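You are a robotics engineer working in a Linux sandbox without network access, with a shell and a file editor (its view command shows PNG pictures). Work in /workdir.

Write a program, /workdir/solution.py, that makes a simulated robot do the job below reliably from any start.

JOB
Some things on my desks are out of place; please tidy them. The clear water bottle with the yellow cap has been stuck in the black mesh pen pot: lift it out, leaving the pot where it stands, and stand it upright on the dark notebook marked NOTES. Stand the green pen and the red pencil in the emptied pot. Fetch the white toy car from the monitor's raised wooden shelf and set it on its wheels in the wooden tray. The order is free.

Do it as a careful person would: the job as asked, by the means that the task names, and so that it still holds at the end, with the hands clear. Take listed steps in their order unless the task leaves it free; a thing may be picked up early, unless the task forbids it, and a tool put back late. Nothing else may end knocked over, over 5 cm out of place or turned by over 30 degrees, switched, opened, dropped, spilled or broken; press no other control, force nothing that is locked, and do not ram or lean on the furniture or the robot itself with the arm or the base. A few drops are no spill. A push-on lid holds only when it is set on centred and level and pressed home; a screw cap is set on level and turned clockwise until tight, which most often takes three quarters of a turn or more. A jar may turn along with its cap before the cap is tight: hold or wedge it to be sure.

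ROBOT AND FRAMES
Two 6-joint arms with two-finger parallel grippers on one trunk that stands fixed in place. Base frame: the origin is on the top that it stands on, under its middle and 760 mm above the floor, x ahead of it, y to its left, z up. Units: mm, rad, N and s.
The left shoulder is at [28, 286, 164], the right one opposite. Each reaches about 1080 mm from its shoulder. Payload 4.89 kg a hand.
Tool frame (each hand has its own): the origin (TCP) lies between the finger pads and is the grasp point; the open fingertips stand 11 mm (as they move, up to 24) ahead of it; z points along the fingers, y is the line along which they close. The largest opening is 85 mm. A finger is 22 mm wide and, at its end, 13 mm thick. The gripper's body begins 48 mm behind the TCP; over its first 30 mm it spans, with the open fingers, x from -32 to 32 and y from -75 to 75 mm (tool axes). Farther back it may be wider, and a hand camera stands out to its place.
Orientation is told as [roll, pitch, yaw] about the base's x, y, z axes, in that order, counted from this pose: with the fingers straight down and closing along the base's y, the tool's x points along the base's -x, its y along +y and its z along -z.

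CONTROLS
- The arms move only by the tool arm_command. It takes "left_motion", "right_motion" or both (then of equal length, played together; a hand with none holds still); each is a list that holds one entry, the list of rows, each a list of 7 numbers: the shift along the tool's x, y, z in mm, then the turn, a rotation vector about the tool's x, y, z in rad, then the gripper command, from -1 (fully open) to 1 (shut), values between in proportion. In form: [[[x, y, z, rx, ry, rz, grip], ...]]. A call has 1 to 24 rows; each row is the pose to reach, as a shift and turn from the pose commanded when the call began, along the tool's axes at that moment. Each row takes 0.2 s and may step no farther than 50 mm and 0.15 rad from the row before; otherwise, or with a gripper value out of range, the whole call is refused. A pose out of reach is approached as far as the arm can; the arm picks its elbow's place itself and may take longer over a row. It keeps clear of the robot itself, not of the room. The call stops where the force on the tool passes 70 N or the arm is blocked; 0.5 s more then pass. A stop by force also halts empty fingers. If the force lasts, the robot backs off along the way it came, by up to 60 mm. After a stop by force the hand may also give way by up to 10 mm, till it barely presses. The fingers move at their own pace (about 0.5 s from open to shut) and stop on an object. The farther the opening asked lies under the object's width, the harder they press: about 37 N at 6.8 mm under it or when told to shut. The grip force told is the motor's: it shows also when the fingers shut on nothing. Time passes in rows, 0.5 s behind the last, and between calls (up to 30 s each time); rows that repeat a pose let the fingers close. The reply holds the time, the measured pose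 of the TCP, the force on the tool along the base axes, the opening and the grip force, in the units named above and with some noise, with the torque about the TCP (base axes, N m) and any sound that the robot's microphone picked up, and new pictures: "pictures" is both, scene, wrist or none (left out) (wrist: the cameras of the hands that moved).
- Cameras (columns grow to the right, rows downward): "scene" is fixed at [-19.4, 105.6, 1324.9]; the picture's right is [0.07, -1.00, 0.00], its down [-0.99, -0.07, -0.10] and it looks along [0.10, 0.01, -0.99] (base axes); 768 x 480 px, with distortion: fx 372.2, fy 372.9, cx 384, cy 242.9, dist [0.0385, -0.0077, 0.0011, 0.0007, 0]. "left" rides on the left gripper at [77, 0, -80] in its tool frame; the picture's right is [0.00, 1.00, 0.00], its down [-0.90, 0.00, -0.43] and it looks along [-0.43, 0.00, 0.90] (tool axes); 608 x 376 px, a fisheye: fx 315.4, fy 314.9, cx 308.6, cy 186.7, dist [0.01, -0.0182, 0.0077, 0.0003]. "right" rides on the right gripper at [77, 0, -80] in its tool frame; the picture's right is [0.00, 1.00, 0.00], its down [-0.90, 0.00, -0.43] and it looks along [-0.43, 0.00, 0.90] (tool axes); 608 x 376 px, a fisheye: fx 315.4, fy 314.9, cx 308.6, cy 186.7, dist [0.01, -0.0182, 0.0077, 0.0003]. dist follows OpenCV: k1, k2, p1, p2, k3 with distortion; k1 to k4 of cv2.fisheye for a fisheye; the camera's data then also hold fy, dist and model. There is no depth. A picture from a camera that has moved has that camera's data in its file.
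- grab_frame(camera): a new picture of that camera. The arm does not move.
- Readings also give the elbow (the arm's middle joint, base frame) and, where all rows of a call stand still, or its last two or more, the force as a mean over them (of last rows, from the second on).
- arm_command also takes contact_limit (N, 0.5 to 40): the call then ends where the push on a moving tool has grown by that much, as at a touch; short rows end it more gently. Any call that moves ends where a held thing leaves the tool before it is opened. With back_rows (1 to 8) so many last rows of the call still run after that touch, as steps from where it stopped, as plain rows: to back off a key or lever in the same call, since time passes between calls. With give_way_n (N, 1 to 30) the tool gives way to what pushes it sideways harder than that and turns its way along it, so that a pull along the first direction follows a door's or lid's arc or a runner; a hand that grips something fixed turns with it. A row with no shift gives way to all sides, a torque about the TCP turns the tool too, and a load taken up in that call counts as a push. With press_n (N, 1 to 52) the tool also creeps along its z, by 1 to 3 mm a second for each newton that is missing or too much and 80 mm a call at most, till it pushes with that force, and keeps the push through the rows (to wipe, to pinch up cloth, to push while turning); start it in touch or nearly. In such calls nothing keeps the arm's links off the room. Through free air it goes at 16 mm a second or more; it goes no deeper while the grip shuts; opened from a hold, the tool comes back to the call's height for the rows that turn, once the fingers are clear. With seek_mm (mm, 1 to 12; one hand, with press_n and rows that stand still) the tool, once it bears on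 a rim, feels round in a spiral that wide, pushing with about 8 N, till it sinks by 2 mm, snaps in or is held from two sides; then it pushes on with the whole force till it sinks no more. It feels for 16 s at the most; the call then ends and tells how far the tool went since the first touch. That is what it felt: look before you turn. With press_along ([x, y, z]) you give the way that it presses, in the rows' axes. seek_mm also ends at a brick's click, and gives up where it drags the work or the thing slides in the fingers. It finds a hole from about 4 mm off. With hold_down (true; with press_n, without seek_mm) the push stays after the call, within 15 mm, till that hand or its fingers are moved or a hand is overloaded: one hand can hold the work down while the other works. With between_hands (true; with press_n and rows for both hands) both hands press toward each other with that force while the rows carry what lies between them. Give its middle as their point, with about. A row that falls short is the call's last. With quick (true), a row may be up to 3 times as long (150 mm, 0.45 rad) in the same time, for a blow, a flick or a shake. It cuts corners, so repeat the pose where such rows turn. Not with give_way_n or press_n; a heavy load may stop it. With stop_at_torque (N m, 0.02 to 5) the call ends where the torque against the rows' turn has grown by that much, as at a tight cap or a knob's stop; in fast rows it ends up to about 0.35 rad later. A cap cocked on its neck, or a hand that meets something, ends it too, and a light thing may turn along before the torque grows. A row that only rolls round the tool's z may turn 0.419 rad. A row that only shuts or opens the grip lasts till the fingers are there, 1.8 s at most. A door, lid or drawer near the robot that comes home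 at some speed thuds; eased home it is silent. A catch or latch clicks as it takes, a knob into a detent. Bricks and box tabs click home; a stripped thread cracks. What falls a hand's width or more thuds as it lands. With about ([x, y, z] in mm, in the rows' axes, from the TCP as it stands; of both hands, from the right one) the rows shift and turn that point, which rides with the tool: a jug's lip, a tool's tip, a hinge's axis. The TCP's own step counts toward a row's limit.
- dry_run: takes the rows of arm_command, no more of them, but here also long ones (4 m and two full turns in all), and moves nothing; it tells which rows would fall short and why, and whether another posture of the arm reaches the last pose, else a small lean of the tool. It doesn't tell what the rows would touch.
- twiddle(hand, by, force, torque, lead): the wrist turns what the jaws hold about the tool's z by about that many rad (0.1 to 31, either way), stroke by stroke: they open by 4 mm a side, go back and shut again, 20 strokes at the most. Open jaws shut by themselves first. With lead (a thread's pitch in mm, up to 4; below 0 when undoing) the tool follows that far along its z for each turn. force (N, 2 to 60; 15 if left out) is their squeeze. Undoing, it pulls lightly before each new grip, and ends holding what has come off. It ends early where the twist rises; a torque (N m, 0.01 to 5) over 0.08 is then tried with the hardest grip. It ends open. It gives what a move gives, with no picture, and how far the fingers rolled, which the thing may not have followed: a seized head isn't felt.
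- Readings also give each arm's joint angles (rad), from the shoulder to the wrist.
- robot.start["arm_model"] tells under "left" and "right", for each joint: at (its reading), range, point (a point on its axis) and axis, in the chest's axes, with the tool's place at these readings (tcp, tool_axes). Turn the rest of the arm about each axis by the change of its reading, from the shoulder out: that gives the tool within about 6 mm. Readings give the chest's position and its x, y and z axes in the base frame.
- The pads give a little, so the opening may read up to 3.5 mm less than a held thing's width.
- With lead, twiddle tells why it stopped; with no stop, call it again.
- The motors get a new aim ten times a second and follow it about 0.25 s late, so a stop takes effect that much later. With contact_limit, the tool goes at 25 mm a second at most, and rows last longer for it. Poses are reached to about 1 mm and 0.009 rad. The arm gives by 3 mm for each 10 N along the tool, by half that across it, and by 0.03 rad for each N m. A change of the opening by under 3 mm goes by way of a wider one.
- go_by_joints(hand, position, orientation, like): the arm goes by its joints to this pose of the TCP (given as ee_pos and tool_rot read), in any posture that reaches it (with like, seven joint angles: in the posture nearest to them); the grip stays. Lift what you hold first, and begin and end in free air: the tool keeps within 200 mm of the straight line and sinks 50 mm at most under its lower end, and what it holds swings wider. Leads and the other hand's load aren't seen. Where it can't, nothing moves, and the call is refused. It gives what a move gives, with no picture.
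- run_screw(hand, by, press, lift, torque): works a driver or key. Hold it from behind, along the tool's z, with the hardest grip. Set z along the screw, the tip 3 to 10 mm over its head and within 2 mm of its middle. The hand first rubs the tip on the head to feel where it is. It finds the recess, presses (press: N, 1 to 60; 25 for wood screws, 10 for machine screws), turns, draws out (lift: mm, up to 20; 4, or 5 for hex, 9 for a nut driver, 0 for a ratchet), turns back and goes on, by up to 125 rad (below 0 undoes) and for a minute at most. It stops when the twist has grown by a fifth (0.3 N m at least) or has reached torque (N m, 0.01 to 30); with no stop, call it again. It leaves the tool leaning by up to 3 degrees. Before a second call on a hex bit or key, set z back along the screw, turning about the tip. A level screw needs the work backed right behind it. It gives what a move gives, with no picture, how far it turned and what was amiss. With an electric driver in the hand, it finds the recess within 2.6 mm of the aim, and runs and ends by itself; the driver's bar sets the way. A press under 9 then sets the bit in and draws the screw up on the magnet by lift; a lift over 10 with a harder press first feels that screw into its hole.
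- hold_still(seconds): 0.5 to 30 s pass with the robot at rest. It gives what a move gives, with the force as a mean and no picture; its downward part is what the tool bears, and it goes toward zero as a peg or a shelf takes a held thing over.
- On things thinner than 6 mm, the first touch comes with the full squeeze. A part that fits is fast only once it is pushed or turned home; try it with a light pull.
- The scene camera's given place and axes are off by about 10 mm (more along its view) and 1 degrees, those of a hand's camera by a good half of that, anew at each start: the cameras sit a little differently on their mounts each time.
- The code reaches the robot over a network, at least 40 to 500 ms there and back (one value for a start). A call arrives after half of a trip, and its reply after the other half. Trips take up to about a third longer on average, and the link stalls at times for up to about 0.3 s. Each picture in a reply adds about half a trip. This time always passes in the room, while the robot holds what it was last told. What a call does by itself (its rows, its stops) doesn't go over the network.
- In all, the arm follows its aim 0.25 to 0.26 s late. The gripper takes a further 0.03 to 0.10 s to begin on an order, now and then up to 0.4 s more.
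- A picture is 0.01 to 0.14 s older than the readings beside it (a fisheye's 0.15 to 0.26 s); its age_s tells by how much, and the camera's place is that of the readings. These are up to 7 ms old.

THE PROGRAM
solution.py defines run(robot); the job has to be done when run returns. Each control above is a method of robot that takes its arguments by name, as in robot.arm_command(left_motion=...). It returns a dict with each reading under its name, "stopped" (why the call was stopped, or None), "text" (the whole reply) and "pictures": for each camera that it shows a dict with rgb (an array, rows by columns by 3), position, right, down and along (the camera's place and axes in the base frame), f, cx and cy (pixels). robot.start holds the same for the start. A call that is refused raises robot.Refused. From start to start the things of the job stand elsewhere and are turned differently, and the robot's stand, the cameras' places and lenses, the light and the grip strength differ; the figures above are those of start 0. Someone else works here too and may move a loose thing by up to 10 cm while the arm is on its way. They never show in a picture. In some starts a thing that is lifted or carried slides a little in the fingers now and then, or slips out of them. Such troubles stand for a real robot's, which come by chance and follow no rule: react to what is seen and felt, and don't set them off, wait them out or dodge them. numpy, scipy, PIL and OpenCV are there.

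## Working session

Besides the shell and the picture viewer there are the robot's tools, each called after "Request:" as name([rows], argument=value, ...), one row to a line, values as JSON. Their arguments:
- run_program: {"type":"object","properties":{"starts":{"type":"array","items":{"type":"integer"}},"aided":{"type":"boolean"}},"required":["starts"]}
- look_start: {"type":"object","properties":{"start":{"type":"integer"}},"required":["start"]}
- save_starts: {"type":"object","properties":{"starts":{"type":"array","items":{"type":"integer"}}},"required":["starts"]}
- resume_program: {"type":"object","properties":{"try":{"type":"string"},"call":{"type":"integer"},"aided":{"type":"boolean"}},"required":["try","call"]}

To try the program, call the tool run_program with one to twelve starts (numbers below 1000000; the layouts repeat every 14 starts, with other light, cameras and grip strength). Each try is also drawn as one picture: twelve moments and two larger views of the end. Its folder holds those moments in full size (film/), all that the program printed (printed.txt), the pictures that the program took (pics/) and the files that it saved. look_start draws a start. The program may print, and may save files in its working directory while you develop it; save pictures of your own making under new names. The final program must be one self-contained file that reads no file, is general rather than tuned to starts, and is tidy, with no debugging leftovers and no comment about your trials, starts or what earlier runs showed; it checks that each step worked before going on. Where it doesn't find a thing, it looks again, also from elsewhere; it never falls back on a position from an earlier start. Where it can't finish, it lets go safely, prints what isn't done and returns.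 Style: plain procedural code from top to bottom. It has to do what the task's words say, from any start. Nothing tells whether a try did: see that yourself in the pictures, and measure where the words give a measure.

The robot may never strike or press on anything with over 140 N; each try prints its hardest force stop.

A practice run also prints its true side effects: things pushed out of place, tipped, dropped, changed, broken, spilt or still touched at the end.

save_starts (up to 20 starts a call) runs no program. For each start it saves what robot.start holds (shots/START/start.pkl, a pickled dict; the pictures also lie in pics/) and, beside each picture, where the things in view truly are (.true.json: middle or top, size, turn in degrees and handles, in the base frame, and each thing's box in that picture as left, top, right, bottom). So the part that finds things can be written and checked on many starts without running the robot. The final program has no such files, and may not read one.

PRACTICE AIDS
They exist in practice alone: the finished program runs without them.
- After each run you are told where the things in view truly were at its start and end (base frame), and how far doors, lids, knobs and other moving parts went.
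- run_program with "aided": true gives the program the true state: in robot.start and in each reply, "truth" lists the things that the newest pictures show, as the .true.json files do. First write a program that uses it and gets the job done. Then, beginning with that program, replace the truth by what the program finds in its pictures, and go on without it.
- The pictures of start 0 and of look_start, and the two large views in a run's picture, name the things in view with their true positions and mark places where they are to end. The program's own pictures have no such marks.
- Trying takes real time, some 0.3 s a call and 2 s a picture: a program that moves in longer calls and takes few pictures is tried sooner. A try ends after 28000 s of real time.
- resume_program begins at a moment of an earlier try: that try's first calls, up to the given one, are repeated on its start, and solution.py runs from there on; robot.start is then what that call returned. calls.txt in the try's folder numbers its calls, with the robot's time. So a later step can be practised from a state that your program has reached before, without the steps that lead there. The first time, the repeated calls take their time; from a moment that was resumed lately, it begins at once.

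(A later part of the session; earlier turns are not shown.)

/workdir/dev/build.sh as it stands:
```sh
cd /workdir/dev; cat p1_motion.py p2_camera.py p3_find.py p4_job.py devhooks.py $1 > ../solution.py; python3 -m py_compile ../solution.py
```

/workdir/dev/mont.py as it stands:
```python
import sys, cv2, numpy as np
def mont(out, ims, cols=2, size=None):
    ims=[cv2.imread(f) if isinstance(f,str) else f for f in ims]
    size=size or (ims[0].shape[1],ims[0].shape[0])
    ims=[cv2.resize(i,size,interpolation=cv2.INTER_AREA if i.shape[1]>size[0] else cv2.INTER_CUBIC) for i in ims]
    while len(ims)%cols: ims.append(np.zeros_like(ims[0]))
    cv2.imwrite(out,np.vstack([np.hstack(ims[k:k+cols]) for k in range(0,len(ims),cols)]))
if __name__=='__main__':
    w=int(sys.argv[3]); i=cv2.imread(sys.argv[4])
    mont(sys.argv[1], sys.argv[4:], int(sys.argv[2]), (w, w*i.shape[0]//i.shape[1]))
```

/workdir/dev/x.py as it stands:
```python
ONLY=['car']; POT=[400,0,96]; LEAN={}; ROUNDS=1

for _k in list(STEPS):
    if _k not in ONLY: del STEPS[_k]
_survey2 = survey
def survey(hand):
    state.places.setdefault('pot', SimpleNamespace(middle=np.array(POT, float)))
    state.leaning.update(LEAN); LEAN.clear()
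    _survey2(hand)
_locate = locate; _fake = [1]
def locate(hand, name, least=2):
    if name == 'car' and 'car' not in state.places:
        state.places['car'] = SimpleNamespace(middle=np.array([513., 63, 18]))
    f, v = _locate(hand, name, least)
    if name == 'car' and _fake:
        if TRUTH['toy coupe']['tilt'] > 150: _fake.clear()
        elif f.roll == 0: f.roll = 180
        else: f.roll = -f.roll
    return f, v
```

```bash
cd /workdir/dev; cat p4_job.py
```

```text
# ---------------------------------------------------------------- looking about

def look(hand):
    call("hold_still", seconds=0.5)
    picture = call("grab_frame", camera=hand)["pictures"][hand]
    return SimpleNamespace(**picture, hand=hand, tool=tool_frame(hand), gap=gap(hand), barrels={})


def lookouts(hand, table):
    return [around_base(hand, SIDE[hand] * direction, distance, TRAVEL_Z, SIDE[hand] * yaw, lean)
            for direction, distance, yaw, lean in table]


def overhead(hand, point):
    """Poses that leave room and from which the hand's camera looks down on a point, each from another side."""
    yaw = heading(hand, make_pose(point, 0, 0))
    poses = []
    for turn, distance in ((90, 60), (-90, 60), (180, 70), (0, 70), (180, 150)):
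        spot = point * LEVEL + 30 * flat(yaw) + distance * flat(yaw + turn)
        tries = (make_pose(spot + z * UP, yaw, -10) for z in (max(320, point[2] + 125), TRAVEL_Z))
        poses += [pose for pose in tries if clearance(hand, [pose]) > 25][:1]
    return poses


def on_side_desk(hand, point):
    return SIDE[hand] * from_base(hand, point)[0] > 45


def survey(hand):
    """Look round with pairs of pictures: set the camera right, find the things and note what else stands about."""
    pairs = []
    for pose in lookouts(hand, FRONT_LOOKOUTS + (SIDE_LOOKOUTS if hand == "left" else [])):
        travel(hand, pose, lowest=TRAVEL_Z)
        first = look(hand)
        go(hand, [shifted(pose, 30 * flat(pose[3] + 90))])
        pairs.append((first, look(hand)))
    views = [first for first, _ in pairs]
    front, side = views[:len(FRONT_LOOKOUTS)], views[len(FRONT_LOOKOUTS):]
    calibrate(front)
    for name in ("cap", "notebook", "tray", "pen", "pencil", "car"):
        found = find(side if name == "car" else front, name)
        if found:
            state.places[name] = found
    known = [state.places[name].middle for name in ("cap", "pot", "car") if name in state.places]
    for (x, y), top in {(x, y): z for x, y, z in solid_points(pairs)}.items():
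        spot = np.array([x, y, top])
        on_arm = from_base(hand, spot)[1] < (260 if top > 80 else 150)
        if top > 130:
            # A tall thing may go on beyond the pictures' edges, and the monitor overhangs its shelf.
            top += 800 if on_side_desk(hand, spot) else 80
        if not on_arm and all(np.linalg.norm((spot - middle)[:2]) > POT_RADIUS + 15 for middle in known):
            state.posts.append((x, y, 5, top))


def use(hand):
    """Let this arm work and the other one wait out of its way."""
    if hand != state.hand:
        park(state.hand)
        state.hand, state.posts = hand, []
        survey(hand)


def locate(hand, name, least=2):
    """Look for a thing from above its last place, then from all round. Returns it and the views that show it."""
    last = state.places.get(name)
    tables = [FRONT_LOOKOUTS, SPARE_LOOKOUTS]
    if name == "car" and hand == "left":
        tables.insert(0 if last is None or on_side_desk(hand, last.middle) else 1, SIDE_LOOKOUTS)
    views = []
    for pose in (overhead(hand, last.middle) if last else []) + lookouts(hand, sum(tables, [])):
        try:
            travel(hand, pose)
        except Trouble:
            continue
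        views = views[-5:] + [look(hand)]
        found = find(views, name) if len(views) >= least else None
        if found:
            state.places[name] = found
            return found, views
    state.attempts_left -= 4
    raise Trouble(f"the {name} is nowhere to be seen")


# ---------------------------------------------------------------- holding and letting go

def holding(hand):
    return state.opening[hand] == 0 and gap(hand) > 3


def check_hold(hand, least, most):
    if not least - 4 < gap(hand) < most + 4:
        raise Trouble(f"the fingers are {gap(hand):.0f} mm apart and do not hold it as they should")


def fingertips(opening):
    """Balls that cover the two fingertips."""
    return [(0, side * (opening / 2 + 6), tip_length(opening) - 18, 10) for side in (1, -1)]


def tried_before(grasp):
    """Whether much the same grasp has already come to nothing."""
    return any(np.linalg.norm((grasp - pose)[:2]) < 8 and abs(half_wrap(grasp[3] - pose[3])) < 30 for pose in state.blocked)


def free_spot(hand, turns, load):
    """A pose low over the open desk at the first of some (extra yaw, lean) pairs, with room for the hand at all of them."""
    sticks = [point for name in STICKS if name in state.places for point in np.linspace(*state.places[name].ends, 5)]
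    choices = []
    for x, y, yaw in product(range(130, 300, 40), range(-200, 201, 40), range(0, 360, 45)):
        poses = [unwound(hand, make_pose((x, y, 20), yaw + extra, lean)) for extra, lean in turns]
        if "notebook" not in state.places or not inside(state.places["notebook"], "notebook", poses[0][:3], -90):
            room = min(*(np.linalg.norm(poses[0][:3] - point) - 70 for point in sticks),
                       *(clearance(hand, [pose], load) for pose in poses), 35)
            effort = 0.05 * abs(poses[0][3] - pose_now(hand)[3]) + 0.03 * np.linalg.norm((poses[0] - pose_now(hand))[:2])
            choices.append((effort - room, poses))
    for _, poses in sorted(choices, key=lambda choice: choice[0])[:30]:
        there, room = route(hand, pose_now(hand), poses[0], load, 110.0)
        if room > 0 and can_follow(hand, there + poses[1:]):
            return poses[0]
    raise Trouble("there is no free spot on the desk")


def set_down(hand, thing, goal, load):
    """Carry what the hand holds low over the desk, lower it until it rests and let go."""
    travel(hand, shifted(goal, 110 * UP), load, 110.0, 25.0)
    goal = unwound(hand, goal)
    go(hand, [shifted(goal, 65 * UP)], 20.0)
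    if not feel(hand, [shifted(goal, -8 * UP)], 3.0) or pose_now(hand)[2] > goal[2] + 20:
        raise Trouble(f"the {thing} did not come to rest where it should")
    go(hand, [shifted(pose_now(hand), 1.0 * UP)])
    set_opening(hand, gap(hand) + 28)
    state.places[thing].middle = goal[:3].copy()
    go(hand, [shifted(goal, 30 * UP), shifted(goal, 200 * UP)], 20.0)


def back_out(hand):
    """Leave the way in to the last grasp backwards, if the hand is still on it."""
    if state.way_in:
        poses = subdivide(state.way_in, 8.0, 90.0)
        distances = [np.linalg.norm((pose - pose_now(hand))[:3]) for pose in poses]
        if min(distances) < 25:
            go(hand, [shifted(pose, 5 * UP) for pose in poses[np.argmin(distances)::-3]] + state.way_in[:1], 25.0)


def rise(hand, z):
    pose = pose_now(hand)
    go(hand, [shifted(pose, max(z - pose[2], 0) * UP)], 25.0)


def recover(hand, thing):
    """Set down whatever the hand still holds where it came from, and go back up into free air."""
    for _ in range(3):
        try:
            if holding(hand) and np.linalg.norm((pose_now(hand) - state.way_in[-1])[:3]) > 5:
                back_out(hand)
                travel(hand, state.way_in[0], lowest=200.0, step=25.0)
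                feel(hand, state.way_in[1:], 4.0)
            if state.opening[hand] == 0:
                state.places[thing].middle[:2] = pose_now(hand)[:2]
                set_opening(hand, gap(hand) + 25)
            back_out(hand)
            return rise(hand, 300)
        except Trouble as trouble:
            print(f"while backing off: {trouble}")
    raise Trouble(f"the {hand} arm cannot get back into free air")


def let_go(hand):
    """Lower whatever the hand holds until it rests on something, open the fingers and draw them away."""
    if holding(hand):
        move(hand, [pose_now(hand) * [1, 1, 0, 1, 1]], 4.0, contact_limit=3.0)
        set_opening(hand, gap(hand) + 25)
        move(hand, [shifted(pose_now(hand), 100 * UP)], 4.0, contact_limit=5.0)


# ---------------------------------------------------------------- the bottle

def move_bottle():
    use("left")
    hand = state.hand
    book, _ = locate(hand, "notebook")
    cap, _ = locate(hand, "cap")
    if cap.middle[2] < CAP_HEIGHT - 25:
        raise Trouble("the bottle does not stand upright")

    # With the notebook off to one side of the hand, the hanging bottle does not hide it.
    lifted = (cap.middle[2] + POT_HEIGHT + 32) * UP
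    spots = cap.middle * LEVEL + lifted, book.middle * LEVEL + lifted, book.middle + (CAP_HEIGHT + 12) * UP
    ahead = heading(hand, make_pose(cap.middle, 0, 0))
    yaws = half_wrap(bearing(book.middle - cap.middle) + 90, ahead), ahead, ahead - 60, ahead + 60
    yaw = max(yaws, key=lambda yaw: min(clearance(hand, [make_pose(spot, yaw, 0) for spot in spots], []), 20))

    set_opening(hand, 60)
    travel(hand, make_pose(cap.middle + 55 * UP, yaw, 0))
    grasp = make_pose(refind_cap(look(hand), cap.middle) + 12 * UP, pose_now(hand)[3], 0)
    high = make_pose(grasp[:3] * LEVEL + lifted, grasp[3], 0)
    state.way_in = [high, shifted(grasp, 40 * UP), grasp]
    go(hand, state.way_in[1:2])
    if feel(hand, [grasp], 5.0):
        raise Trouble("something is in the way of the fingers")
    set_opening(hand, 0)
    check_hold(hand, CAP_WIDTH, CAP_WIDTH)
    state.places.setdefault("pot", SimpleNamespace(middle=grasp[:3] * LEVEL + POT_HEIGHT * UP))
    go(hand, [shifted(grasp, 16 * UP)], 8.0)
    go(hand, [high], 15.0)
    book = find([look(hand)], "notebook") or book
    check_hold(hand, CAP_WIDTH, CAP_WIDTH)

    goal = make_pose(book.middle + (CAP_HEIGHT + 12) * UP, grasp[3], 0)
    go(hand, [make_pose(goal[:3] * LEVEL + lifted, goal[3], 0), shifted(goal, 30 * UP)], 20.0)
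    if not feel(hand, [shifted(goal, -12 * UP)], 3.0) or pose_now(hand)[2] > goal[2] + 20:
        raise Trouble("the bottle did not meet the notebook where it should")
    set_opening(hand, 70)
    state.places["notebook"], cap.middle = book, goal[:3] - 12 * UP
    go(hand, [shifted(pose_now(hand), 100 * UP)], 20.0)


def bottle_stands_on_notebook():
    cap, views = locate(state.hand, "cap")
    book = find(views, "notebook") or locate(state.hand, "notebook")[0]
    return cap.middle[2] > CAP_HEIGHT - 5 and inside(book, "notebook", cap.middle, BOTTLE_RADIUS)


# ---------------------------------------------------------------- the pen and the pencil

def pinches(hand, name, stick, reaches):
    """Ways to pinch a lying stick so far from its foot, which is the end on the camera's side."""
    for end, lean, reach in product((0, 1), (-35, -25, -15), reaches):
        way = unit(stick.ends[end] - stick.ends[1 - end])
        grasp = make_pose(stick.ends[end] - reach * way, bearing(-way), lean - math.degrees(math.asin(way[2])))
        axes = tool_axes(grasp)
        grasp = unwound(hand, shifted(grasp, (0.3 - STICKS[name].radius) * UP - axes @ [-11, 0, tip_length(0)]))
        points = (np.linspace(stick.ends[end], stick.ends[1 - end], 7) - grasp[:3]) @ axes
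        down = [shifted(grasp, 300 * UP), grasp, shifted(grasp, stick.pull)]
        if clearance(hand, down, []) > 0 and not tried_before(grasp):
            yield SimpleNamespace(grasp=grasp, lean=lean, foot=points[0], way=way @ axes, overhang=stick.overhangs[end],
                                  load=[(*point, 14) for point in points], room=clearance(hand, down, fingertips(STICK_OPENING)))


def pot_poses(hand, foot, way, yaw):
    """Poses to look at the pot, to hold a stick over it, and with the stick on its floor beside the other one."""
    pot = state.places["pot"].middle * LEVEL
    lean = 76 - math.degrees(math.atan2(way[2], way[0]))
    aside = sum(10 * flat(half_wrap(other + 90, yaw)) for other in state.leaning.values())
    spot = pot + POT_FLOOR * UP - 10 * flat(yaw) + aside
    down = unwound(hand, make_pose(spot - tool_axes(make_pose(spot, yaw, lean)) @ foot, yaw, lean))
    return [make_pose(pot + 45 * flat(yaw) + 280 * UP, down[3], -8), shifted(down, 135 * UP - 6 * flat(yaw)), down]


def plan_into_pot(hand, name, stick):
    """The best pinch with which a stick can be turned upright and lowered into the pot, or None."""
    plans = []
    for pinch, yaw in product(pinches(hand, name, stick, [PINCH_TO_FOOT]), range(-180, 180, 30)):
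        poses = pot_poses(hand, pinch.foot, pinch.way, yaw)
        room = min(pinch.room + 5, clearance(hand, poses[:2], FINGERS + pinch.load), clearance(hand, poses[1:], []))
        turning = abs(poses[2][3] - pinch.grasp[3]) + abs(poses[2][3] - heading(hand, poses[2]))
        askew = sum(abs(wrap(yaw - other)) for other in state.leaning.values())
        cost = -min(room, 50) + 0.1 * turning + 0.2 * askew + 0.5 * pinch.lean + 0.1 * pinch.overhang
        if room > 5:
            plans.append(SimpleNamespace(**vars(pinch), cost=cost, yaw=yaw, poses=poses))
    for plan in sorted(plans, key=lambda plan: plan.cost):
        there, room = route(hand, pose_now(hand), plan.grasp)
        onward, room_onward = route(hand, plan.grasp, plan.poses[0], FINGERS + plan.load, 200.0)
        if min(room, room_onward) > 0 and can_follow(hand, there + onward + plan.poses[1:]):
            return plan
    return None


def plan_into_open(hand, name, stick):
    """The pinch anywhere along a hemmed-in stick at which the fingers fit best, or None."""
    length = np.linalg.norm(stick.ends[1] - stick.ends[0])
    for plan in sorted(pinches(hand, name, stick, [18, length / 2, length - 14]), key=lambda plan: -plan.room):
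        there, room = route(hand, pose_now(hand), plan.grasp)
        if room > 0 and can_follow(hand, there):
            return plan
    return None


def stick_reach(hand, name, frame, plan):
    """Look along the planned line of the stick: the view and where its barrel seems to end, counted from the pinch."""
    view, (origin, axes) = look(hand), frame
    reach = barrel_end(view, name, origin + axes @ (plan.foot - PINCH_TO_FOOT * plan.way), axes @ plan.way)
    if reach is None:
        raise Trouble(f"the {name} is not where it should be")
    return view, reach


def hanging_stick(hand, name, plan, reach):
    """Foot and direction of the held stick in tool axes. It may have swung about the pinch, which shifts its end."""
    origin, axes = tool_frame(hand)
    view, seeming = stick_reach(hand, name, (origin, axes), plan)
    pinch, eye = plan.foot - PINCH_TO_FOOT * plan.way, axes.T @ (camera(view)[0] - origin)
    ways = Rotation.from_euler("y", np.arange(-40, 21)[:, None], degrees=True).apply(plan.way)
    way = max(ways, key=lambda way: unit(pinch + reach * way - eye) @ unit(pinch + seeming * plan.way - eye))
    if way @ plan.way < math.cos(math.radians(28)):
        raise Trouble(f"the {name} has swung too far in the fingers")
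    return pinch + (reach + plan.overhang) * way, way


def hover_over_stick(hand, grasp):
    set_opening(hand, STICK_OPENING)
    travel(hand, shifted(grasp, 50 * UP))
    state.way_in = [shifted(grasp, 200 * UP), shifted(grasp, 50 * UP), grasp]
    state.blocked.append(grasp)


def pinch_stick(hand, name, grasp):
    """Come down until the fingertips are at the surface and close them on the stick."""
    spare = grasp[2] - tip_drop(0, grasp[4]) - 0.3 - floor_under(grasp[:3])
    if feel(hand, [shifted(grasp, -np.clip(spare, 0, 8) * UP)], 4.0):
        if pose_now(hand)[2] > grasp[2] + 3:
            raise Trouble("something is in the way of the fingers")
        go(hand, [shifted(pose_now(hand), 2 * UP)])
    state.way_in[-1] = pose_now(hand)
    set_opening(hand, 0)
    check_hold(hand, 2 * STICKS[name].radius, 2 * STICKS[name].radius)


def stick_into_pot(hand, name, plan):
    grasp, width = plan.grasp, 2 * STICKS[name].radius
    hover_over_stick(hand, grasp)
    if abs(stick_reach(hand, name, (grasp[:3], tool_axes(grasp)), plan)[1] + plan.overhang - PINCH_TO_FOOT) > 18:
        raise Trouble(f"the {name} is not where it was")
    pinch_stick(hand, name, grasp)
    _, reach = stick_reach(hand, name, tool_frame(hand), plan)
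    if abs(reach + plan.overhang - PINCH_TO_FOOT) > 18:
        raise Trouble(f"the {name} is not held where it should be")
    state.blocked.pop()
    go(hand, [shifted(grasp, 30 * UP)], 10.0)
    travel(hand, plan.poses[0], FINGERS + plan.load, 200.0, 30.0)
    state.places["pot"] = find_pot([look(hand)], 10) or state.places["pot"]

    foot, way = plan.foot, plan.way
    for aim in (0, 10, -10):
        go(hand, pot_poses(hand, foot, way, plan.yaw)[1:2], 25.0)
        foot, way = hanging_stick(hand, name, plan, reach)
        check_hold(hand, width, width)
        _, over, down = (shifted(pose, aim * flat(plan.yaw)) for pose in pot_poses(hand, foot, way, plan.yaw))
        go(hand, [over], 25.0)
        feel(hand, [shifted(down, 15 * UP), shifted(down, -8 * UP)], 2.5)
        if pose_now(hand)[2] < down[2] + 40:
            break
    else:
        raise Trouble(f"the {name} does not go into the pot")
    # The fingertips are within the rim, so they open only a little.
    set_opening(hand, gap(hand) + 7)
    state.places[name].middle = state.places["pot"].middle.copy()
    back = shifted(pose_now(hand), -60 * tool_axes(down)[:, 2])
    go(hand, [back, shifted(back, 110 * UP)], 20.0)


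def stick_into_open(hand, name, plan, pull):
    hover_over_stick(hand, plan.grasp)
    pinch_stick(hand, name, plan.grasp)
    feel(hand, [shifted(plan.grasp, 2 * UP), shifted(plan.grasp, pull + 2 * UP)], 5.0)
    go(hand, [shifted(pose_now(hand), 30 * UP)], 10.0)
    spot = free_spot(hand, [(0, plan.lean)], FINGERS + plan.load)
    spot[2] = tip_drop(0, plan.lean)
    set_down(hand, name, spot, FINGERS + plan.load)


def move_stick(name):
    """Stand a stick in the pot with either arm. If it is covered or hemmed in, lay it out in the open first."""
    if "pot" not in state.places:
        raise Trouble("the bottle is still in the pot")
    seen = {}
    for hand in sorted(SIDE, key=lambda hand: hand != state.hand):
        use(hand)
        locate(hand, "pot")
        with suppress(Trouble):
            seen[hand], _ = locate(hand, name)
        if hand in seen:
            if abs(unit(seen[hand].ends[1] - seen[hand].ends[0])[2]) > 0.7:
                raise Trouble(f"the {name} is not lying down")
            plan = not seen[hand].pull.any() and plan_into_pot(hand, name, seen[hand])
            if plan:
                return stick_into_pot(hand, name, plan)
    for hand in reversed(seen):
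        use(hand)
        plan = plan_into_open(hand, name, seen[hand])
        if plan:
            return stick_into_open(hand, name, plan, seen[hand].pull)
    state.blocked = []
    raise Trouble(f"neither arm can see and take the {name}")


def stick_stands_in_pot(name):
    if "pot" not in state.places:
        return False
    pot, views = locate(state.hand, "pot", least=3)
    state.leaning[name] = leaning_in_pot(views, name, pot.middle)
    if state.leaning[name] is None:
        del state.leaning[name]
    return name in state.leaning


# ---------------------------------------------------------------- the car

def car_grasp(car, yaw, lean, opening):
    """The pose with the open fingers astride the car and their tips on the surface that it rests on."""
    floor = floor_under(car.middle)
    if car.middle[2] > floor + CAR_MIDDLE + 14:
        floor = car.middle[2] - CAR_MIDDLE
    return make_pose(car.middle * LEVEL + 4 * flat(yaw) + (floor + tip_drop(opening, lean)) * UP, yaw, lean)


def reach_under_monitor(hand, car):
    """Come in low from the shelf's open side, camera on top, as square to the car as the wrist can turn."""
    out, opening = from_base(hand, car.middle)[0] + 180, 80.0
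    grasp = car_grasp(car, np.clip(half_wrap(car.yaw, out - 35), out - 70, out), CAR_LEAN, opening)
    near = shifted(grasp, 60 * flat(grasp[3]) + 16 * UP)
    front = shifted(near, 60 * flat(out) + 10 * UP)
    way = [shifted(front, 70 * flat(out) + 60 * UP), front, near, shifted(grasp, 10 * UP), grasp]
    return SimpleNamespace(way=way, opening=opening, widths=(CAR_HEIGHT, CAR_WIDTH), rolls=False)


def off_roll(car, yaw):
    """How far a yaw is from that at which the hand, taking the car end to end, rolls it towards its wheels."""
    return half_wrap(yaw - car.yaw - 90) if car.roll == 180 else wrap(yaw - car.yaw + math.copysign(90, car.roll))


def reach_from_above(hand, car):
    """Come down on the car: best slanting and across its width, but end to end if it has to be rolled."""
    plans = []
    for turn, lean in product((0, 90, 180, 270), (ROLL_LEANS[0], CAR_LEAN, -25, -10)):
        opening, widths = (FULL_OPENING, (CAR_LENGTH, CAR_LENGTH)) if turn % 180 else (55.0, (CAR_HEIGHT, CAR_WIDTH))
        grasp = unwound(hand, car_grasp(car, car.yaw + turn, lean, opening))
        way = [shifted(grasp, height * UP) for height in (200, 60, 10, 0)]
        rolls = car.roll != 0 and lean == ROLL_LEANS[0] and abs(off_roll(car, grasp[3])) < 45
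        room = clearance(hand, way, fingertips(opening))
        liking = 10 * (turn % 180 == 0) + 40 * rolls - 0.4 * abs(lean - CAR_LEAN)
        if clearance(hand, way, []) > 0 and not tried_before(grasp):
            plans.append(SimpleNamespace(way=way, opening=opening, widths=widths, rolls=rolls,
                                         merit=min(room, 12) + liking - 60 * (room < 0)))
    for plan in sorted(plans, key=lambda plan: -plan.merit):
        there, room = route(hand, pose_now(hand), plan.way[0])
        if room > 0 and can_follow(hand, there + plan.way[1:]):
            return plan
    state.blocked = []
    raise Trouble("there is no room to take the car")


def take_car(hand, car, plan):
    """Go in with a look at each stage, feel for the surface, close the fingers and draw back."""
    on_shelf, views = car.middle[2] > SHELF_HEIGHT, []
    set_opening(hand, plan.opening)
    travel(hand, plan.way[0])
    state.way_in = plan.way
    for pose in plan.way[1:-2]:
        views.append(look(hand))
        go(hand, [pose], 25.0)
    views.append(look(hand))
    closer = fit_car(views, car)
    if not closer or not fit_car(views[-1:], closer):
        raise Trouble("the car is not where it was")
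    state.way_in = [shifted(pose, (closer.middle - car.middle) * [1, 1, on_shelf]) for pose in plan.way]
    grasp = state.way_in[-1]
    if not feel(hand, [*state.way_in[-3:-1], shifted(grasp, -14 * UP)], 3.0) or pose_now(hand)[2] > grasp[2] + 9:
        state.blocked.append(grasp)
        raise Trouble("the fingertips did not meet the surface beside the car")
    # The fingertips swing forward as they close.
    grasp = shifted(pose_now(hand), (tip_drop(plan.widths[1], grasp[4]) - tip_drop(plan.opening, grasp[4]) + 1.5) * UP)
    state.way_in[-1] = grasp
    go(hand, [grasp])
    set_opening(hand, 0)
    check_hold(hand, *plan.widths)
    go(hand, [shifted(grasp, 6 * UP)], 4.0)
    if on_shelf:
        back_out(hand)
    else:
        go(hand, [shifted(grasp, 80 * UP)], 20.0)
    check_hold(hand, *plan.widths)


def into_tray(hand, tray, plan, load):
    """The pose that sets the held car down in the middle of the tray, with the yaw that leaves most room."""
    lean = plan.way[-1][4]
    floor = tray.middle * LEVEL + (FLOORS["tray"] + tip_drop(plan.widths[1], lean) + 1) * UP

    def merit(goal):
        above = shifted(goal, 110 * UP)
        room = clearance(hand, [above, goal], fingertips(min(plan.widths[1] + 28, FULL_OPENING)))
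        return min(route(hand, pose_now(hand), above, load, 110.0)[1], 25) + min(room, 10) - 0.03 * abs(goal[3] - pose_now(hand)[3])

    return max((unwound(hand, make_pose(floor, tray.yaw + turn, lean)) for turn in range(0, 360, 45)), key=merit)


def move_car():
    """Set the car in the tray. If it is not on its wheels, roll it a quarter turn on a free spot instead."""
    use("left")
    hand, load = state.hand, FINGERS + [(0, 0, 5, 42)]
    tray, _ = locate(hand, "tray")
    car, _ = locate(hand, "car")
    on_shelf = car.middle[2] > SHELF_HEIGHT
    plan = reach_under_monitor(hand, car) if on_shelf else reach_from_above(hand, car)
    take_car(hand, car, plan)
    lean = plan.way[-1][4]
    if on_side_desk(hand, pose_now(hand)):
        # The desks meet at the arm's base; farther out there is only the floor beneath.
        direction = from_base(hand, pose_now(hand))[0]
        steps = [(direction, 260, 110), (70, 180, 80), (45, 165, 80), (20, 180, 90)]
        go(hand, [around_base(hand, way, distance, z, way, lean) for way, distance, z in steps if way <= direction], 25.0)
    if car.roll == 0:
        goal = into_tray(hand, tray, plan, load)
    else:
        lean = ROLL_LEANS[1] if plan.rolls else lean
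        goal = free_spot(hand, [(off_roll(car, plan.way[-1][3]), lean), (0, ROLL_LEANS[0])], load)
        goal[2] = tip_drop(plan.widths[1], lean)
    set_down(hand, "car", goal, load)


def car_stands_in_tray():
    car, views = locate(state.hand, "car")
    if car.roll != 0 or car.middle[2] > FLOORS["tray"] + CAR_MIDDLE + 14:
        return False
    return inside(find(views, "tray") or locate(state.hand, "tray")[0], "tray", car.middle, CAR_WIDTH / 2)


# ---------------------------------------------------------------- the job

def in_place(thing):
    """Whether a fresh look shows the thing where it belongs."""
    try:
        if thing in STICKS:
            return stick_stands_in_pot(thing)
        return bottle_stands_on_notebook() if thing == "cap" else car_stands_in_tray()
    except Trouble as trouble:
        print(trouble)
        return False


def attempt(thing):
    """Try once to put a thing in its place. The hand ends empty and in free air."""
    state.way_in = None
    try:
        if thing in STICKS:
            move_stick(thing)
        elif thing == "cap":
            move_bottle()
        else:
            move_car()
    except Trouble as trouble:
        print(f"{STEPS[thing]}: {trouble}")
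        recover(state.hand, thing)


def run(robot):
    state.__dict__.update(robot=robot, reading=robot.start, hand="left", opening=dict.fromkeys(SIDE, FULL_OPENING),
                          mount={hand: np.zeros(6) for hand in SIDE}, posts=[], places={}, leaning={}, blocked=[],
                          missed_cap=np.zeros(3))
    undone = list(STEPS)
    try:
        for hand in SIDE:
            rise(hand, TRAVEL_Z + 20)
        park("right")
        survey("left")
        for _ in range(ROUNDS):
            before = list(undone)
            for thing in before:
                state.attempts_left = ATTEMPTS
                while thing in undone and state.attempts_left > 0:
                    state.attempts_left -= 1
                    attempt(thing)
                    if in_place(thing):
                        undone.remove(thing)
            # A later step may have upset an earlier one.
            undone = [thing for thing in STEPS if thing in undone or not in_place(thing)]
            if undone in ([], before):
                break
        park(state.hand)
    except Trouble as trouble:
        print(trouble)
        let_go(state.hand)
    for thing in undone:
        print("Not done:", STEPS[thing])
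```

```bash
cd /workdir/dev; sh build.sh x.py; ls ../runs | tail -12; cat off.py; cat vs.py; cat crop.py; cat pm.py; cat ed.py
```

```text
022_start51
022_start52
022_start54
023_start42
023_start49
023_start54
024_start54
025_start42
026_start42
027_start44
028_start44
029_start44
import glob, os, sys, pickle, time, cv2, numpy as np
from types import SimpleNamespace
from mont import mont
for p in ('p1_motion.py','consts.py','p2_camera.py','p3_find.py'):
    if os.path.exists(p): exec(compile(open(p).read(), p, 'exec'))
def loadv(f):
    v=pickle.load(open(f,'rb')); v['rgb']=cv2.imdecode(v['rgb'],1); v['file']=f
    v["position"]=np.array(v["position"],float); v["barrels"]={}
    return SimpleNamespace(**v)
def V(run, tag): return [loadv(f) for f in sorted(glob.glob(f'../runs/{run}/v*_{tag}.pkl'))]
def truth(views, name):
    for v in views[::-1]:
        for t in v.truth or []:
            if t['name']==name and 'centre' in t: return t
def reset(): state.mount={'left':np.zeros(6),'right':np.zeros(6)}
_C = pickle.load(open('cal.pkl','rb')) if os.path.exists('cal.pkl') else {}
def setup(run):
    reset(); vs = (V(run,'sweep_a')[:5] or V(run,'survey')[:4])
    if run not in _C: calibrate(vs); _C[run]=state.mount['left']; pickle.dump(_C,open('cal.pkl','wb'))
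    state.mount['left']=_C[run]; return vs
RUNS=['005_start0','006_start2','006_start3']+[f'008_start{s}' for s in range(4,14)]
PAIRS=[f'019_start{s}' for s in (14,17,18,19,22)]
reset()
def N(run,n):
    v=loadv(glob.glob(f'../runs/{run}/v{n:03d}_*')[0]); state.mount[v.hand]=v.mount; v.n=n; return v
import sys, glob, pickle, cv2
from mont import mont
def load(f):
    v=pickle.load(open(f,'rb')); v['rgb']=cv2.imdecode(v['rgb'],1); v['file']=f; return v
if __name__=='__main__':
    # vs.py cols width globs...
    fs=[f for g in sys.argv[3:] for f in sorted(glob.glob('../runs/'+g+'*.pkl'))]
    ims=[]
    for f in fs:
        i=load(f)['rgb'][...,::-1].copy(); cv2.putText(i,f[8:-4],(5,18),0,0.6,(0,255,255),2); ims.append(i)
    w=int(sys.argv[2]); mont('v.png',ims,int(sys.argv[1]),(w,w*376//608))
from off import *
run=sys.argv[1]; ims=[]
for n in eval(sys.argv[2]):
    v=N(run,n); 
    p=np.array(eval(sys.argv[3]),float) if len(sys.argv)>3 else np.array((truth([v],'toy coupe') or {'centre':[0,0,-999]})['centre'])
    x,y=project(v,p[None])[0].astype(int)
    if not(10<x<598 and 10<y<366): continue
    b=cv2.copyMakeBorder(v.rgb[...,::-1],50,50,50,50,0)[y:y+100,x:x+100]
    b=cv2.resize(b,(260,260),interpolation=cv2.INTER_CUBIC); cv2.putText(b,str(n),(3,15),0,0.5,(0,255,255),1); ims.append(b)
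mont('v.png',ims,7,(260,260))
import sys,pickle,cv2,numpy as np
def draw(posts):
    im=np.zeros((1000,700,3),np.uint8)
    for x,y,r,top in posts:
        c=cv2.applyColorMap(np.uint8([[min(top,400)/400*255]]),cv2.COLORMAP_JET)[0,0].tolist() if top<900 else (255,255,255)
        u,v=int((x+500)/2),int((1200-y)/2)
        cv2.rectangle(im,(u-2,v-2),(u+2,v+2),c,-1)
    for x in range(-400,900,200): cv2.putText(im,str(x),((x+500)//2-10,995),0,.4,(200,200,200)); im[:,(x+500)//2]|=40
    for y in range(-600,1200,200): cv2.putText(im,str(y),(0,(1200-y)//2),0,.4,(200,200,200)); im[(1200-y)//2]|=40
    return im
if __name__=='__main__':
    cv2.imwrite('v.png',np.hstack([draw(pickle.load(open('../runs/'+f,'rb'))) for f in sys.argv[1:]]))
def sub(f, a, b):
    s=open(f).read(); assert s.count(a)==1, (f,a,s.count(a)); open(f,'w').write(s.replace(a,b))
```

Request:
resume_program(try="022_start44", call=142, aided=true)

```text
start 44: the program ran to its end; ended at 1056 s after 443 calls; force stops 0; side effects: none; picture: runs/030_start44/film.png
truly, at the start (base frame, mm): water bottle middle [400.0, 0.0, 111.0], turned 0.0 degrees; notebook middle [550.0, -141.0, 7.0], turned -89.0 degrees; pen middle [69.0, -188.0, 5.0], turned 172.0 degrees; pen pot top [400.0, 0.0, 4.0], turned 0.0 degrees; pencil middle [133.0, 77.0, 4.0], turned -138.0 degrees; toy coupe middle [-53.0, 947.0, 167.0], turned 4.0 degrees; wooden tray top [530.0, 60.0, 6.0], turned 90.0 degrees; spray bottle trigger middle [563.0, -270.0, 225.0], turned to -0.0 degrees (shut 0.0, open 20.0); power strip switch middle [652.0, 215.0, 40.0], turned to 12.0 degrees (shut -12.0, open 12.0); spray bottle middle [600.0, -270.0, 135.0], turned 0.0 degrees; lid middle [400.0, 0.0, 214.0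], turned 0.0 degrees; aa battery middle [501.0, 314.0, 7.0], turned 20.0 degrees; wooden tray middle [530.0, 60.0, 23.0], turned 90.0 degrees; harmonica middle [400.0, 200.0, 11.0], turned -105.0 degrees; guitar string box middle [541.0, 418.0, 12.0], turned -81.0 degrees; drive gain knob middle [316.0, -298.0, 43.0], turned to 135.0 degrees (shut 0.0, open 270.0)
truly, at the end (base frame, mm): water bottle middle [544.0, -139.0, 120.0], turned 0.0 degrees; notebook middle [550.0, -141.0, 7.0], turned -89.0 degrees; pen middle [67.0, -193.0, 5.0], turned 160.0 degrees; pen pot top [396.0, 1.0, 4.0], turned 0.0 degrees; pencil middle [133.0, 77.0, 4.0], turned -138.0 degrees; toy coupe middle [506.0, 73.0, 18.0], turned 28.0 degrees; wooden tray top [527.0, 60.0, 6.0], turned 90.0 degrees; studio speaker middle [97.0, 1036.0, 247.0], turned -17.0 degrees
truly, parts that move: spray bottle trigger turns from 0 (shut) to 20 (open) degrees: -0 at the start, -0 to -0 on the way, -0 at the end; power strip switch turns from -12 (shut) to 12 (open) degrees: 12 at the start, 12 to 12 on the way, 12 at the end; drive gain knob turns from 0 (shut) to 270 (open) degrees: 135 at the start, 135 to 135 on the way, 135 at the end; tempo dial turns from 0 (shut) to 270 (open) degrees: 67.5 at the start, 67.5 to 67.5 on the way, 67.5 at the end; metronome switch turns from -12 (shut) to 12 (open) degrees: -12 at the start, -12 to -12 on the way, -12 at the end; drive pedal footswitch slides from 0 (shut) to 2 (open) mm: -0 at the start, -0 to -0 on the way, -0 at the end; drive tone knob turns from 0 (shut) to 270 (open) degrees: 135 at the start, 135 to 135 on the way, 135 at the end; monitor screen turns from 0 (shut) to 15 (open) degrees: -0.1 at the start, -0.1 to -0.1 on the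 way, -0.1 at the end
588 car into the tray: the left arm did not get where it should (stopped in row 15 (left hand): the held thing left the tool; the commanded pose is now the measured one)
848 car into the tray: stopped in row 7 (left hand): the held thing left the tool; the commanded pose is now the measured one
936 car into the tray: the fingers are 0 mm apart and do not hold it as they should
1027 car into the tray: stopped in row 16 (left hand): the held thing left the tool; the commanded pose is now the measured one
```

```bash
cd /workdir/runs/030_start44; cut -c1-190 log.txt | grep -v "find tray"
```

```text
64 276.5 calibrate (np.int64(1422), np.float64(0.5955496046516321)) [-0.    -0.001  0.009  1.28  -0.145 -4.432]
64 276.5 find cap 1-11 None 
64 276.5 find notebook 1-11 [ 545.9 -144.1   13. ] err [-4.1 -3.1  6. ] yaw 0 (-89.0) 0.71
64 276.5 find pen 1-11 [  67.  -188.6    5. ] err [-2.  -0.6  0. ] (9.0, 51.0) 
64 276.5 find pencil 1-11 [131.8  76.6   4. ] err [-1.2 -0.4  0. ] (13.0, 24.0) 
64 276.5 find car 13-19 None 
64 276.5 survey 2671
77 321.1 find car 23-24 [526.   62.3  16.7] err [ 1.  -0.7 -1.3] yaw 182 (-178.0) roll 0.0 (tilt 0) 0.88 
78 321.1 reach_from_above [530.  62.  29.   2. -25.] 55.0 False -61
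79 325.2 set_opening 55.0 55.4 [514.8  -3.5 322.9 -24.8 -10. ]
85 331.5 fit_car 2 [525.9  62.8  16.6] err [ 0.9 -0.2 -1.4] yaw 183 (-178.0) roll 0.0 (tilt 0) 0.89 [0.89 0.49 0.37 0.46 0.39 0.52]
85 331.5 fit_car 1 [533.4  63.3  12.8] err [ 8.4  0.3 -5.2] yaw 363 (-178.0) roll 0.0 (tilt 0) 0.83 [0.83 0.47 0.51 0.68 0.53 0.53]
86 337.0 stop stopped in row 18 (left hand): the force on the tool changed by as muc [530.2, 62.5, 28.6] [0.1, -0.5, 0.4]
88 339.1 set_opening 0 26.7 [529.7  61.9  33.7   2.3 -25.3]
91 341.4 free_spot [170. -80.  20. -45. -25.]
95 358.7 stop stopped in row 18 (left hand): the force on the tool changed by as muc [169.0, -79.9, 27.6] [-0.3, 0.3, 0.7]
97 360.8 set_opening 54.7 54.2 [169.  -81.   28.3 -45.4 -25.1]
104 369.9 find car 27-28 None 
107 373.7 find car 27-29 None 
110 377.8 find car 27-30 None 
113 384.7 find car 27-31 [166.7 -78.1  10.9] err [-0.3 -1.1 -1.1] yaw 134 (135.0) roll 0.0 (tilt 0) 0.88 
125 406.3 find car 34-35 None 
128 410.2 find car 34-36 None 
131 414.9 find car 34-37 None 
134 422.6 find car 34-38 [166.5 -78.4   9.9] err [-0.5 -1.4 -2.1] yaw 134 (135.0) roll 0.0 (tilt 0) 0.86 
135 422.6 reach_from_above [ 164.  -81.   15. -136.  -50.] 85.0 True 49
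136 433.5 set_opening 85.0 85.2 [109.   28.2 320.4 -62.6 -10.1]
142 441.4 fit_car 2 [167.7 -78.2   6.3] err [ 0.7 -1.2 -5.7] yaw 136 (135.0) roll 0.0 (tilt 0) 0.84 [0.84 0.44 0.36 0.45 0.33 0.44]
142 441.4 fit_car 1 [168.4 -78.1   2.4] err [ 1.4 -1.1 -9.6] yaw 137 (135.0) roll 0.0 (tilt 0) 0.74 [0.74 0.49 0.35 0.61 0.45 0.46]
143 447.3 stop stopped in row 18 (left hand): the force on the tool changed by as muc [165.8, -81.9, 15.5] [0.2, -0.3, 1.2]
145 449.4 set_opening 0 74.2 [ 166.6  -81.5   20.  -136.6  -49.5]
148 451.7 free_spot [ 210. -120.   20. -135.   35.]
151 467.6 stop stopped in row 19 (left hand): the force on the tool changed by as muc [209.2, -118.2, 20.1] [0.2, 0.4, 0.8]
153 469.7 set_opening 102.2 85.2 [ 209.3 -118.9   20.8 -134.8   34.8]
160 480.4 find car 41-42 None 
163 484.5 find car 41-43 None 
166 491.2 find car 41-44 None 
169 500.3 find car 41-45 [ 209.4 -117.4   10.5] err [ 1.4  3.6 -1.5] yaw 133 (134.0) roll 90.0 (tilt 119) 0.88 
181 528.3 find car 48-49 None 
184 532.2 find car 48-50 None 
187 538.3 find car 48-51 None 
190 546.4 find car 48-52 [ 210.8 -117.1   17.8] err [2.8 3.9 5.8] yaw 314 (134.0) roll -90.0 (tilt 119) 0.76 
191 546.4 reach_from_above [ 208. -120.   15. -136.  -50.] 85.0 True 49
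192 557.7 set_opening 85.0 85.2 [149.2 -13.8 319.9 -60.5 -10.1]
198 565.7 fit_car 2 [ 209.2 -118.3   16.2] err [1.2 2.7 4.2] yaw 494 (134.0) roll 90.0 (tilt 119) 0.84 [0.35 0.84 0.75 0.45 0.79 0.84]
198 565.7 fit_car 1 [ 210.9 -126.7   21.5] err [ 2.9 -5.7  9.5] yaw 496 (134.0) roll 180.0 (tilt 119) 0.73 [0.46 0.72 0.59 0.73 0.69 0.73]
199 571.7 stop stopped in row 19 (left hand): the force on the tool changed by as muc [207.5, -122.9, 15.5] [-0.4, -0.5, 1.1]
201 573.9 set_opening 0 74.3 [ 207.3 -122.4   19.2 -136.2  -50. ]
204 576.1 free_spot [ 210. -120.   20. -135.   35.]
205 588.0 stop stopped in row 15 (left hand): the held thing left the tool; the comma [209.5, -119.4, 129.0] [1.1, -0.5, -0.2]
205 588.0 SOUND thud
205 588.0 !! car into the tray: the left arm did not get where it should (stopped in row 15 (left hand): the held thing left the tool; the commanded pose is now the measured one)
206 589.4 set_opening 25.4 26.1 [ 209.5 -119.4  128.9 -135.3   35.2]
214 602.2 find car 55-56 None 
217 605.2 find car 55-57 [ 111.8 -178.6    9.7] err [-2.2  2.4  0.7] yaw 317 (138.0) roll 180.0 (tilt 180) 0.81 
229 624.4 find car 60-61 None 
232 627.4 find car 60-62 None 
235 630.6 find car 60-63 None 
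238 638.6 find car 60-64 [ 111.1 -178.7    8.6] err [-2.9  2.3 -0.4] yaw 138 (138.0) roll 180.0 (tilt 180) 0.83 
239 638.6 reach_from_above [ 108. -182.   15. -132.  -50.] 85.0 True 49
240 646.9 set_opening 85.0 85.2 [486.1 218.2 402.1 -25.1 -19.7]
246 655.5 fit_car 2 [ 115.4 -181.8    7.5] err [ 1.4 -0.8 -1.5] yaw 318 (138.0) roll 180.0 (tilt 180) 0.88 [0.31 0.62 0.53 0.88 0.53 0.62]
246 655.5 fit_car 1 [ 113.4 -180.6    8.4] err [-0.6  0.4 -0.6] yaw 498 (138.0) roll 180.0 (tilt 180) 0.80 [0.28 0.54 0.46 0.8  0.47 0.53]
247 661.2 stop stopped in row 19 (left hand): the force on the tool changed by as muc [113.2, -184.8, 15.3] [0.2, 0.4, 0.2]
249 663.4 set_opening 0 74.0 [ 113.1 -184.7   20.3 -131.5  -49.8]
252 665.8 free_spot [ 210. -120.   20. -135.   35.]
255 680.6 stop stopped in row 17 (left hand): the force on the tool changed by as muc [209.0, -119.3, 23.5] [-0.6, -0.5, 1.0]
257 682.7 set_opening 102.0 85.3 [ 208.3 -119.    24.9 -135.5   35.3]
264 693.4 find car 67-68 None 
267 697.3 find car 67-69 None 
270 704.2 find car 67-70 None 
273 713.3 find car 67-71 None 
276 730.9 find car 67-72 [ 193.3 -130.4   11.4] err [-4.7 -2.4 -0.6] yaw 130 (131.0) roll -90.0 (tilt 118) 0.77 
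288 763.1 find car 75-76 None 
291 767.1 find car 75-77 None 
294 772.1 find car 75-78 None 
297 780.2 find car 75-79 None 
300 794.6 find car 75-80 [ 197.4 -127.7   12.2] err [-0.6  0.3  0.2] yaw 311 (131.0) roll 118.0 (tilt 118) 0.79 
301 794.6 reach_from_above [ 194. -130.   15. -139.  -50.] 85.0 True 49
302 815.9 set_opening 85.0 85.3 [487.1 221.8 401.1 -25.3 -20.1]
308 824.9 fit_car 2 [ 193.9 -131.4   15.7] err [-4.1 -3.4  3.7] yaw 490 (131.0) roll -90.0 (tilt 118) 0.84 [0.47 0.84 0.72 0.48 0.69 0.84]
308 824.9 fit_car 1 [ 194.5 -131.    14.1] err [-3.5 -3.   2.1] yaw 490 (131.0) roll -90.0 (tilt 118) 0.73 [0.39 0.73 0.59 0.58 0.65 0.73]
309 830.5 stop stopped in row 19 (left hand): the force on the tool changed by as muc [190.9, -133.4, 15.2] [0.2, -0.3, 1.2]
311 832.6 set_opening 0 74.0 [ 191.7 -133.8   19.7 -138.5  -50. ]
314 834.9 free_spot [ 210. -120.   20. -135.   35.]
317 847.6 stop stopped in row 7 (left hand): the held thing left the tool; the comman [209.8, -120.4, 64.9] [-0.3, 0.3, 0.0]
317 847.6 !! car into the tray: stopped in row 7 (left hand): the held thing left the tool; the commanded pose is now the measured one
318 848.9 set_opening 25.1 24.5 [ 209.8 -120.4   64.9 -134.8   34.8]
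326 862.5 find car 83-84 None 
329 865.4 find car 83-85 None 
332 868.8 find car 83-86 None 
335 872.6 find car 83-87 None 
338 878.1 find car 83-88 [ 218.7 -111.4   11.4] err [-0.3 -0.4 -0.6] yaw 146 (145.0) roll 0.0 (tilt 0) 0.85 
350 900.5 find car 91-92 None 
353 903.5 find car 91-93 None 
356 906.9 find car 91-94 None 
359 910.8 find car 91-95 [ 218.7 -111.7    9.6] err [-0.3 -0.7 -2.4] yaw 144 (145.0) roll 0.0 (tilt 0) 0.86 
360 910.8 reach_from_above [ 222. -114.   22.  -36.  -42.] 55.0 False 22
361 919.1 set_opening 55.0 55.1 [157.6  -6.3 318.9 -59.2 -10. ]
367 925.7 fit_car 2 [ 224.5 -115.7    5.4] err [ 5.5 -4.7 -6.6] yaw 326 (145.0) roll 0.0 (tilt 0) 0.82 [0.82 0.45 0.38 0.46 0.35 0.47]
367 925.7 fit_car 1 [ 224.5 -115.5    1. ] err [  5.5  -4.5 -11. ] yaw 324 (145.0) roll 0.0 (tilt 0) 0.71 [0.71 0.45 0.43 0.55 0.39 0.54]
368 931.7 stop stopped in row 19 (left hand): the force on the tool changed by as muc [228.7, -116.4, 22.1] [0.6, 0.0, 0.8]
370 934.0 set_opening 0 26.6 [ 229.  -117.    26.9  -36.4  -41.9]
372 936.3 !! car into the tray: the fingers are 0 mm apart and do not hold it as they should
373 937.7 set_opening 25.0 25.2 [ 228.7 -116.3  105.8  -35.6  -42. ]
381 946.9 find car 98-99 None 
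384 949.9 find car 98-100 None 
387 953.2 find car 98-101 None 
390 957.2 find car 98-102 [ 223.8 -111.6    8.2] err [ 0.8 -0.6 -3.8] yaw 126 (132.0) roll 0.0 (tilt 0) 0.85 
402 983.2 find car 105-106 None 
405 986.1 find car 105-107 None 
408 989.4 find car 105-108 None 
411 993.2 find car 105-109 [ 223.7 -111.7    8.4] err [ 0.7 -0.7 -3.6] yaw 132 (132.0) roll 0.0 (tilt 0) 0.84 
412 993.2 reach_from_above [ 226. -115.   22.  -48.  -42.] 55.0 False 22
413 999.9 set_opening 55.0 54.8 [160.5  -8.9 320.5 -59.1 -10. ]
419 1006.3 fit_car 2 [ 223.5 -112.1    7.3] err [ 0.5 -1.1 -4.7] yaw 131 (132.0) roll 0.0 (tilt 0) 0.84 [0.84 0.39 0.38 0.44 0.37 0.4 ]
419 1006.3 fit_car 1 [ 227.7 -117.3    7.6] err [ 4.7 -6.3 -4.4] yaw 312 (132.0) roll 0.0 (tilt 0) 0.80 [0.8  0.47 0.41 0.57 0.4  0.45]
420 1011.8 stop stopped in row 18 (left hand): the force on the tool changed by as muc [225.7, -114.4, 22.3] [-0.4, -0.1, 0.7]
422 1013.9 set_opening 0 26.9 [ 226.2 -115.5   27.1  -48.6  -42.1]
427 1027.1 stop stopped in row 16 (left hand): the held thing left the tool; the comma [528.6, 61.7, 42.7] [1.0, 0.0, 1.5]
427 1027.1 !! car into the tray: stopped in row 16 (left hand): the held thing left the tool; the commanded pose is now the measured one
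428 1028.4 set_opening 25.2 24.9 [ 528.7   61.7   42.9 -135.3  -41.9]
435 1039.7 find car 112-113 [504.2  72.3  17.1] err [-1.8 -0.7 -0.9] yaw 28 (28.0) roll 0.0 (tilt 0) 0.87 
441 1047.2 find car 114-115 [504.3  71.9  15.8] err [-1.7 -1.1 -2.2] yaw 28 (28.0) roll 0.0 (tilt 0) 0.88 
```

```bash
cd /workdir/dev; python3 vs.py 4 450 '030_start44/v02[789]_' '030_start44/v03[01]_' '030_start44/v06[789]_' '030_start44/v07[012]_' '030_start44/v091_'
```

```text
(no output)
```

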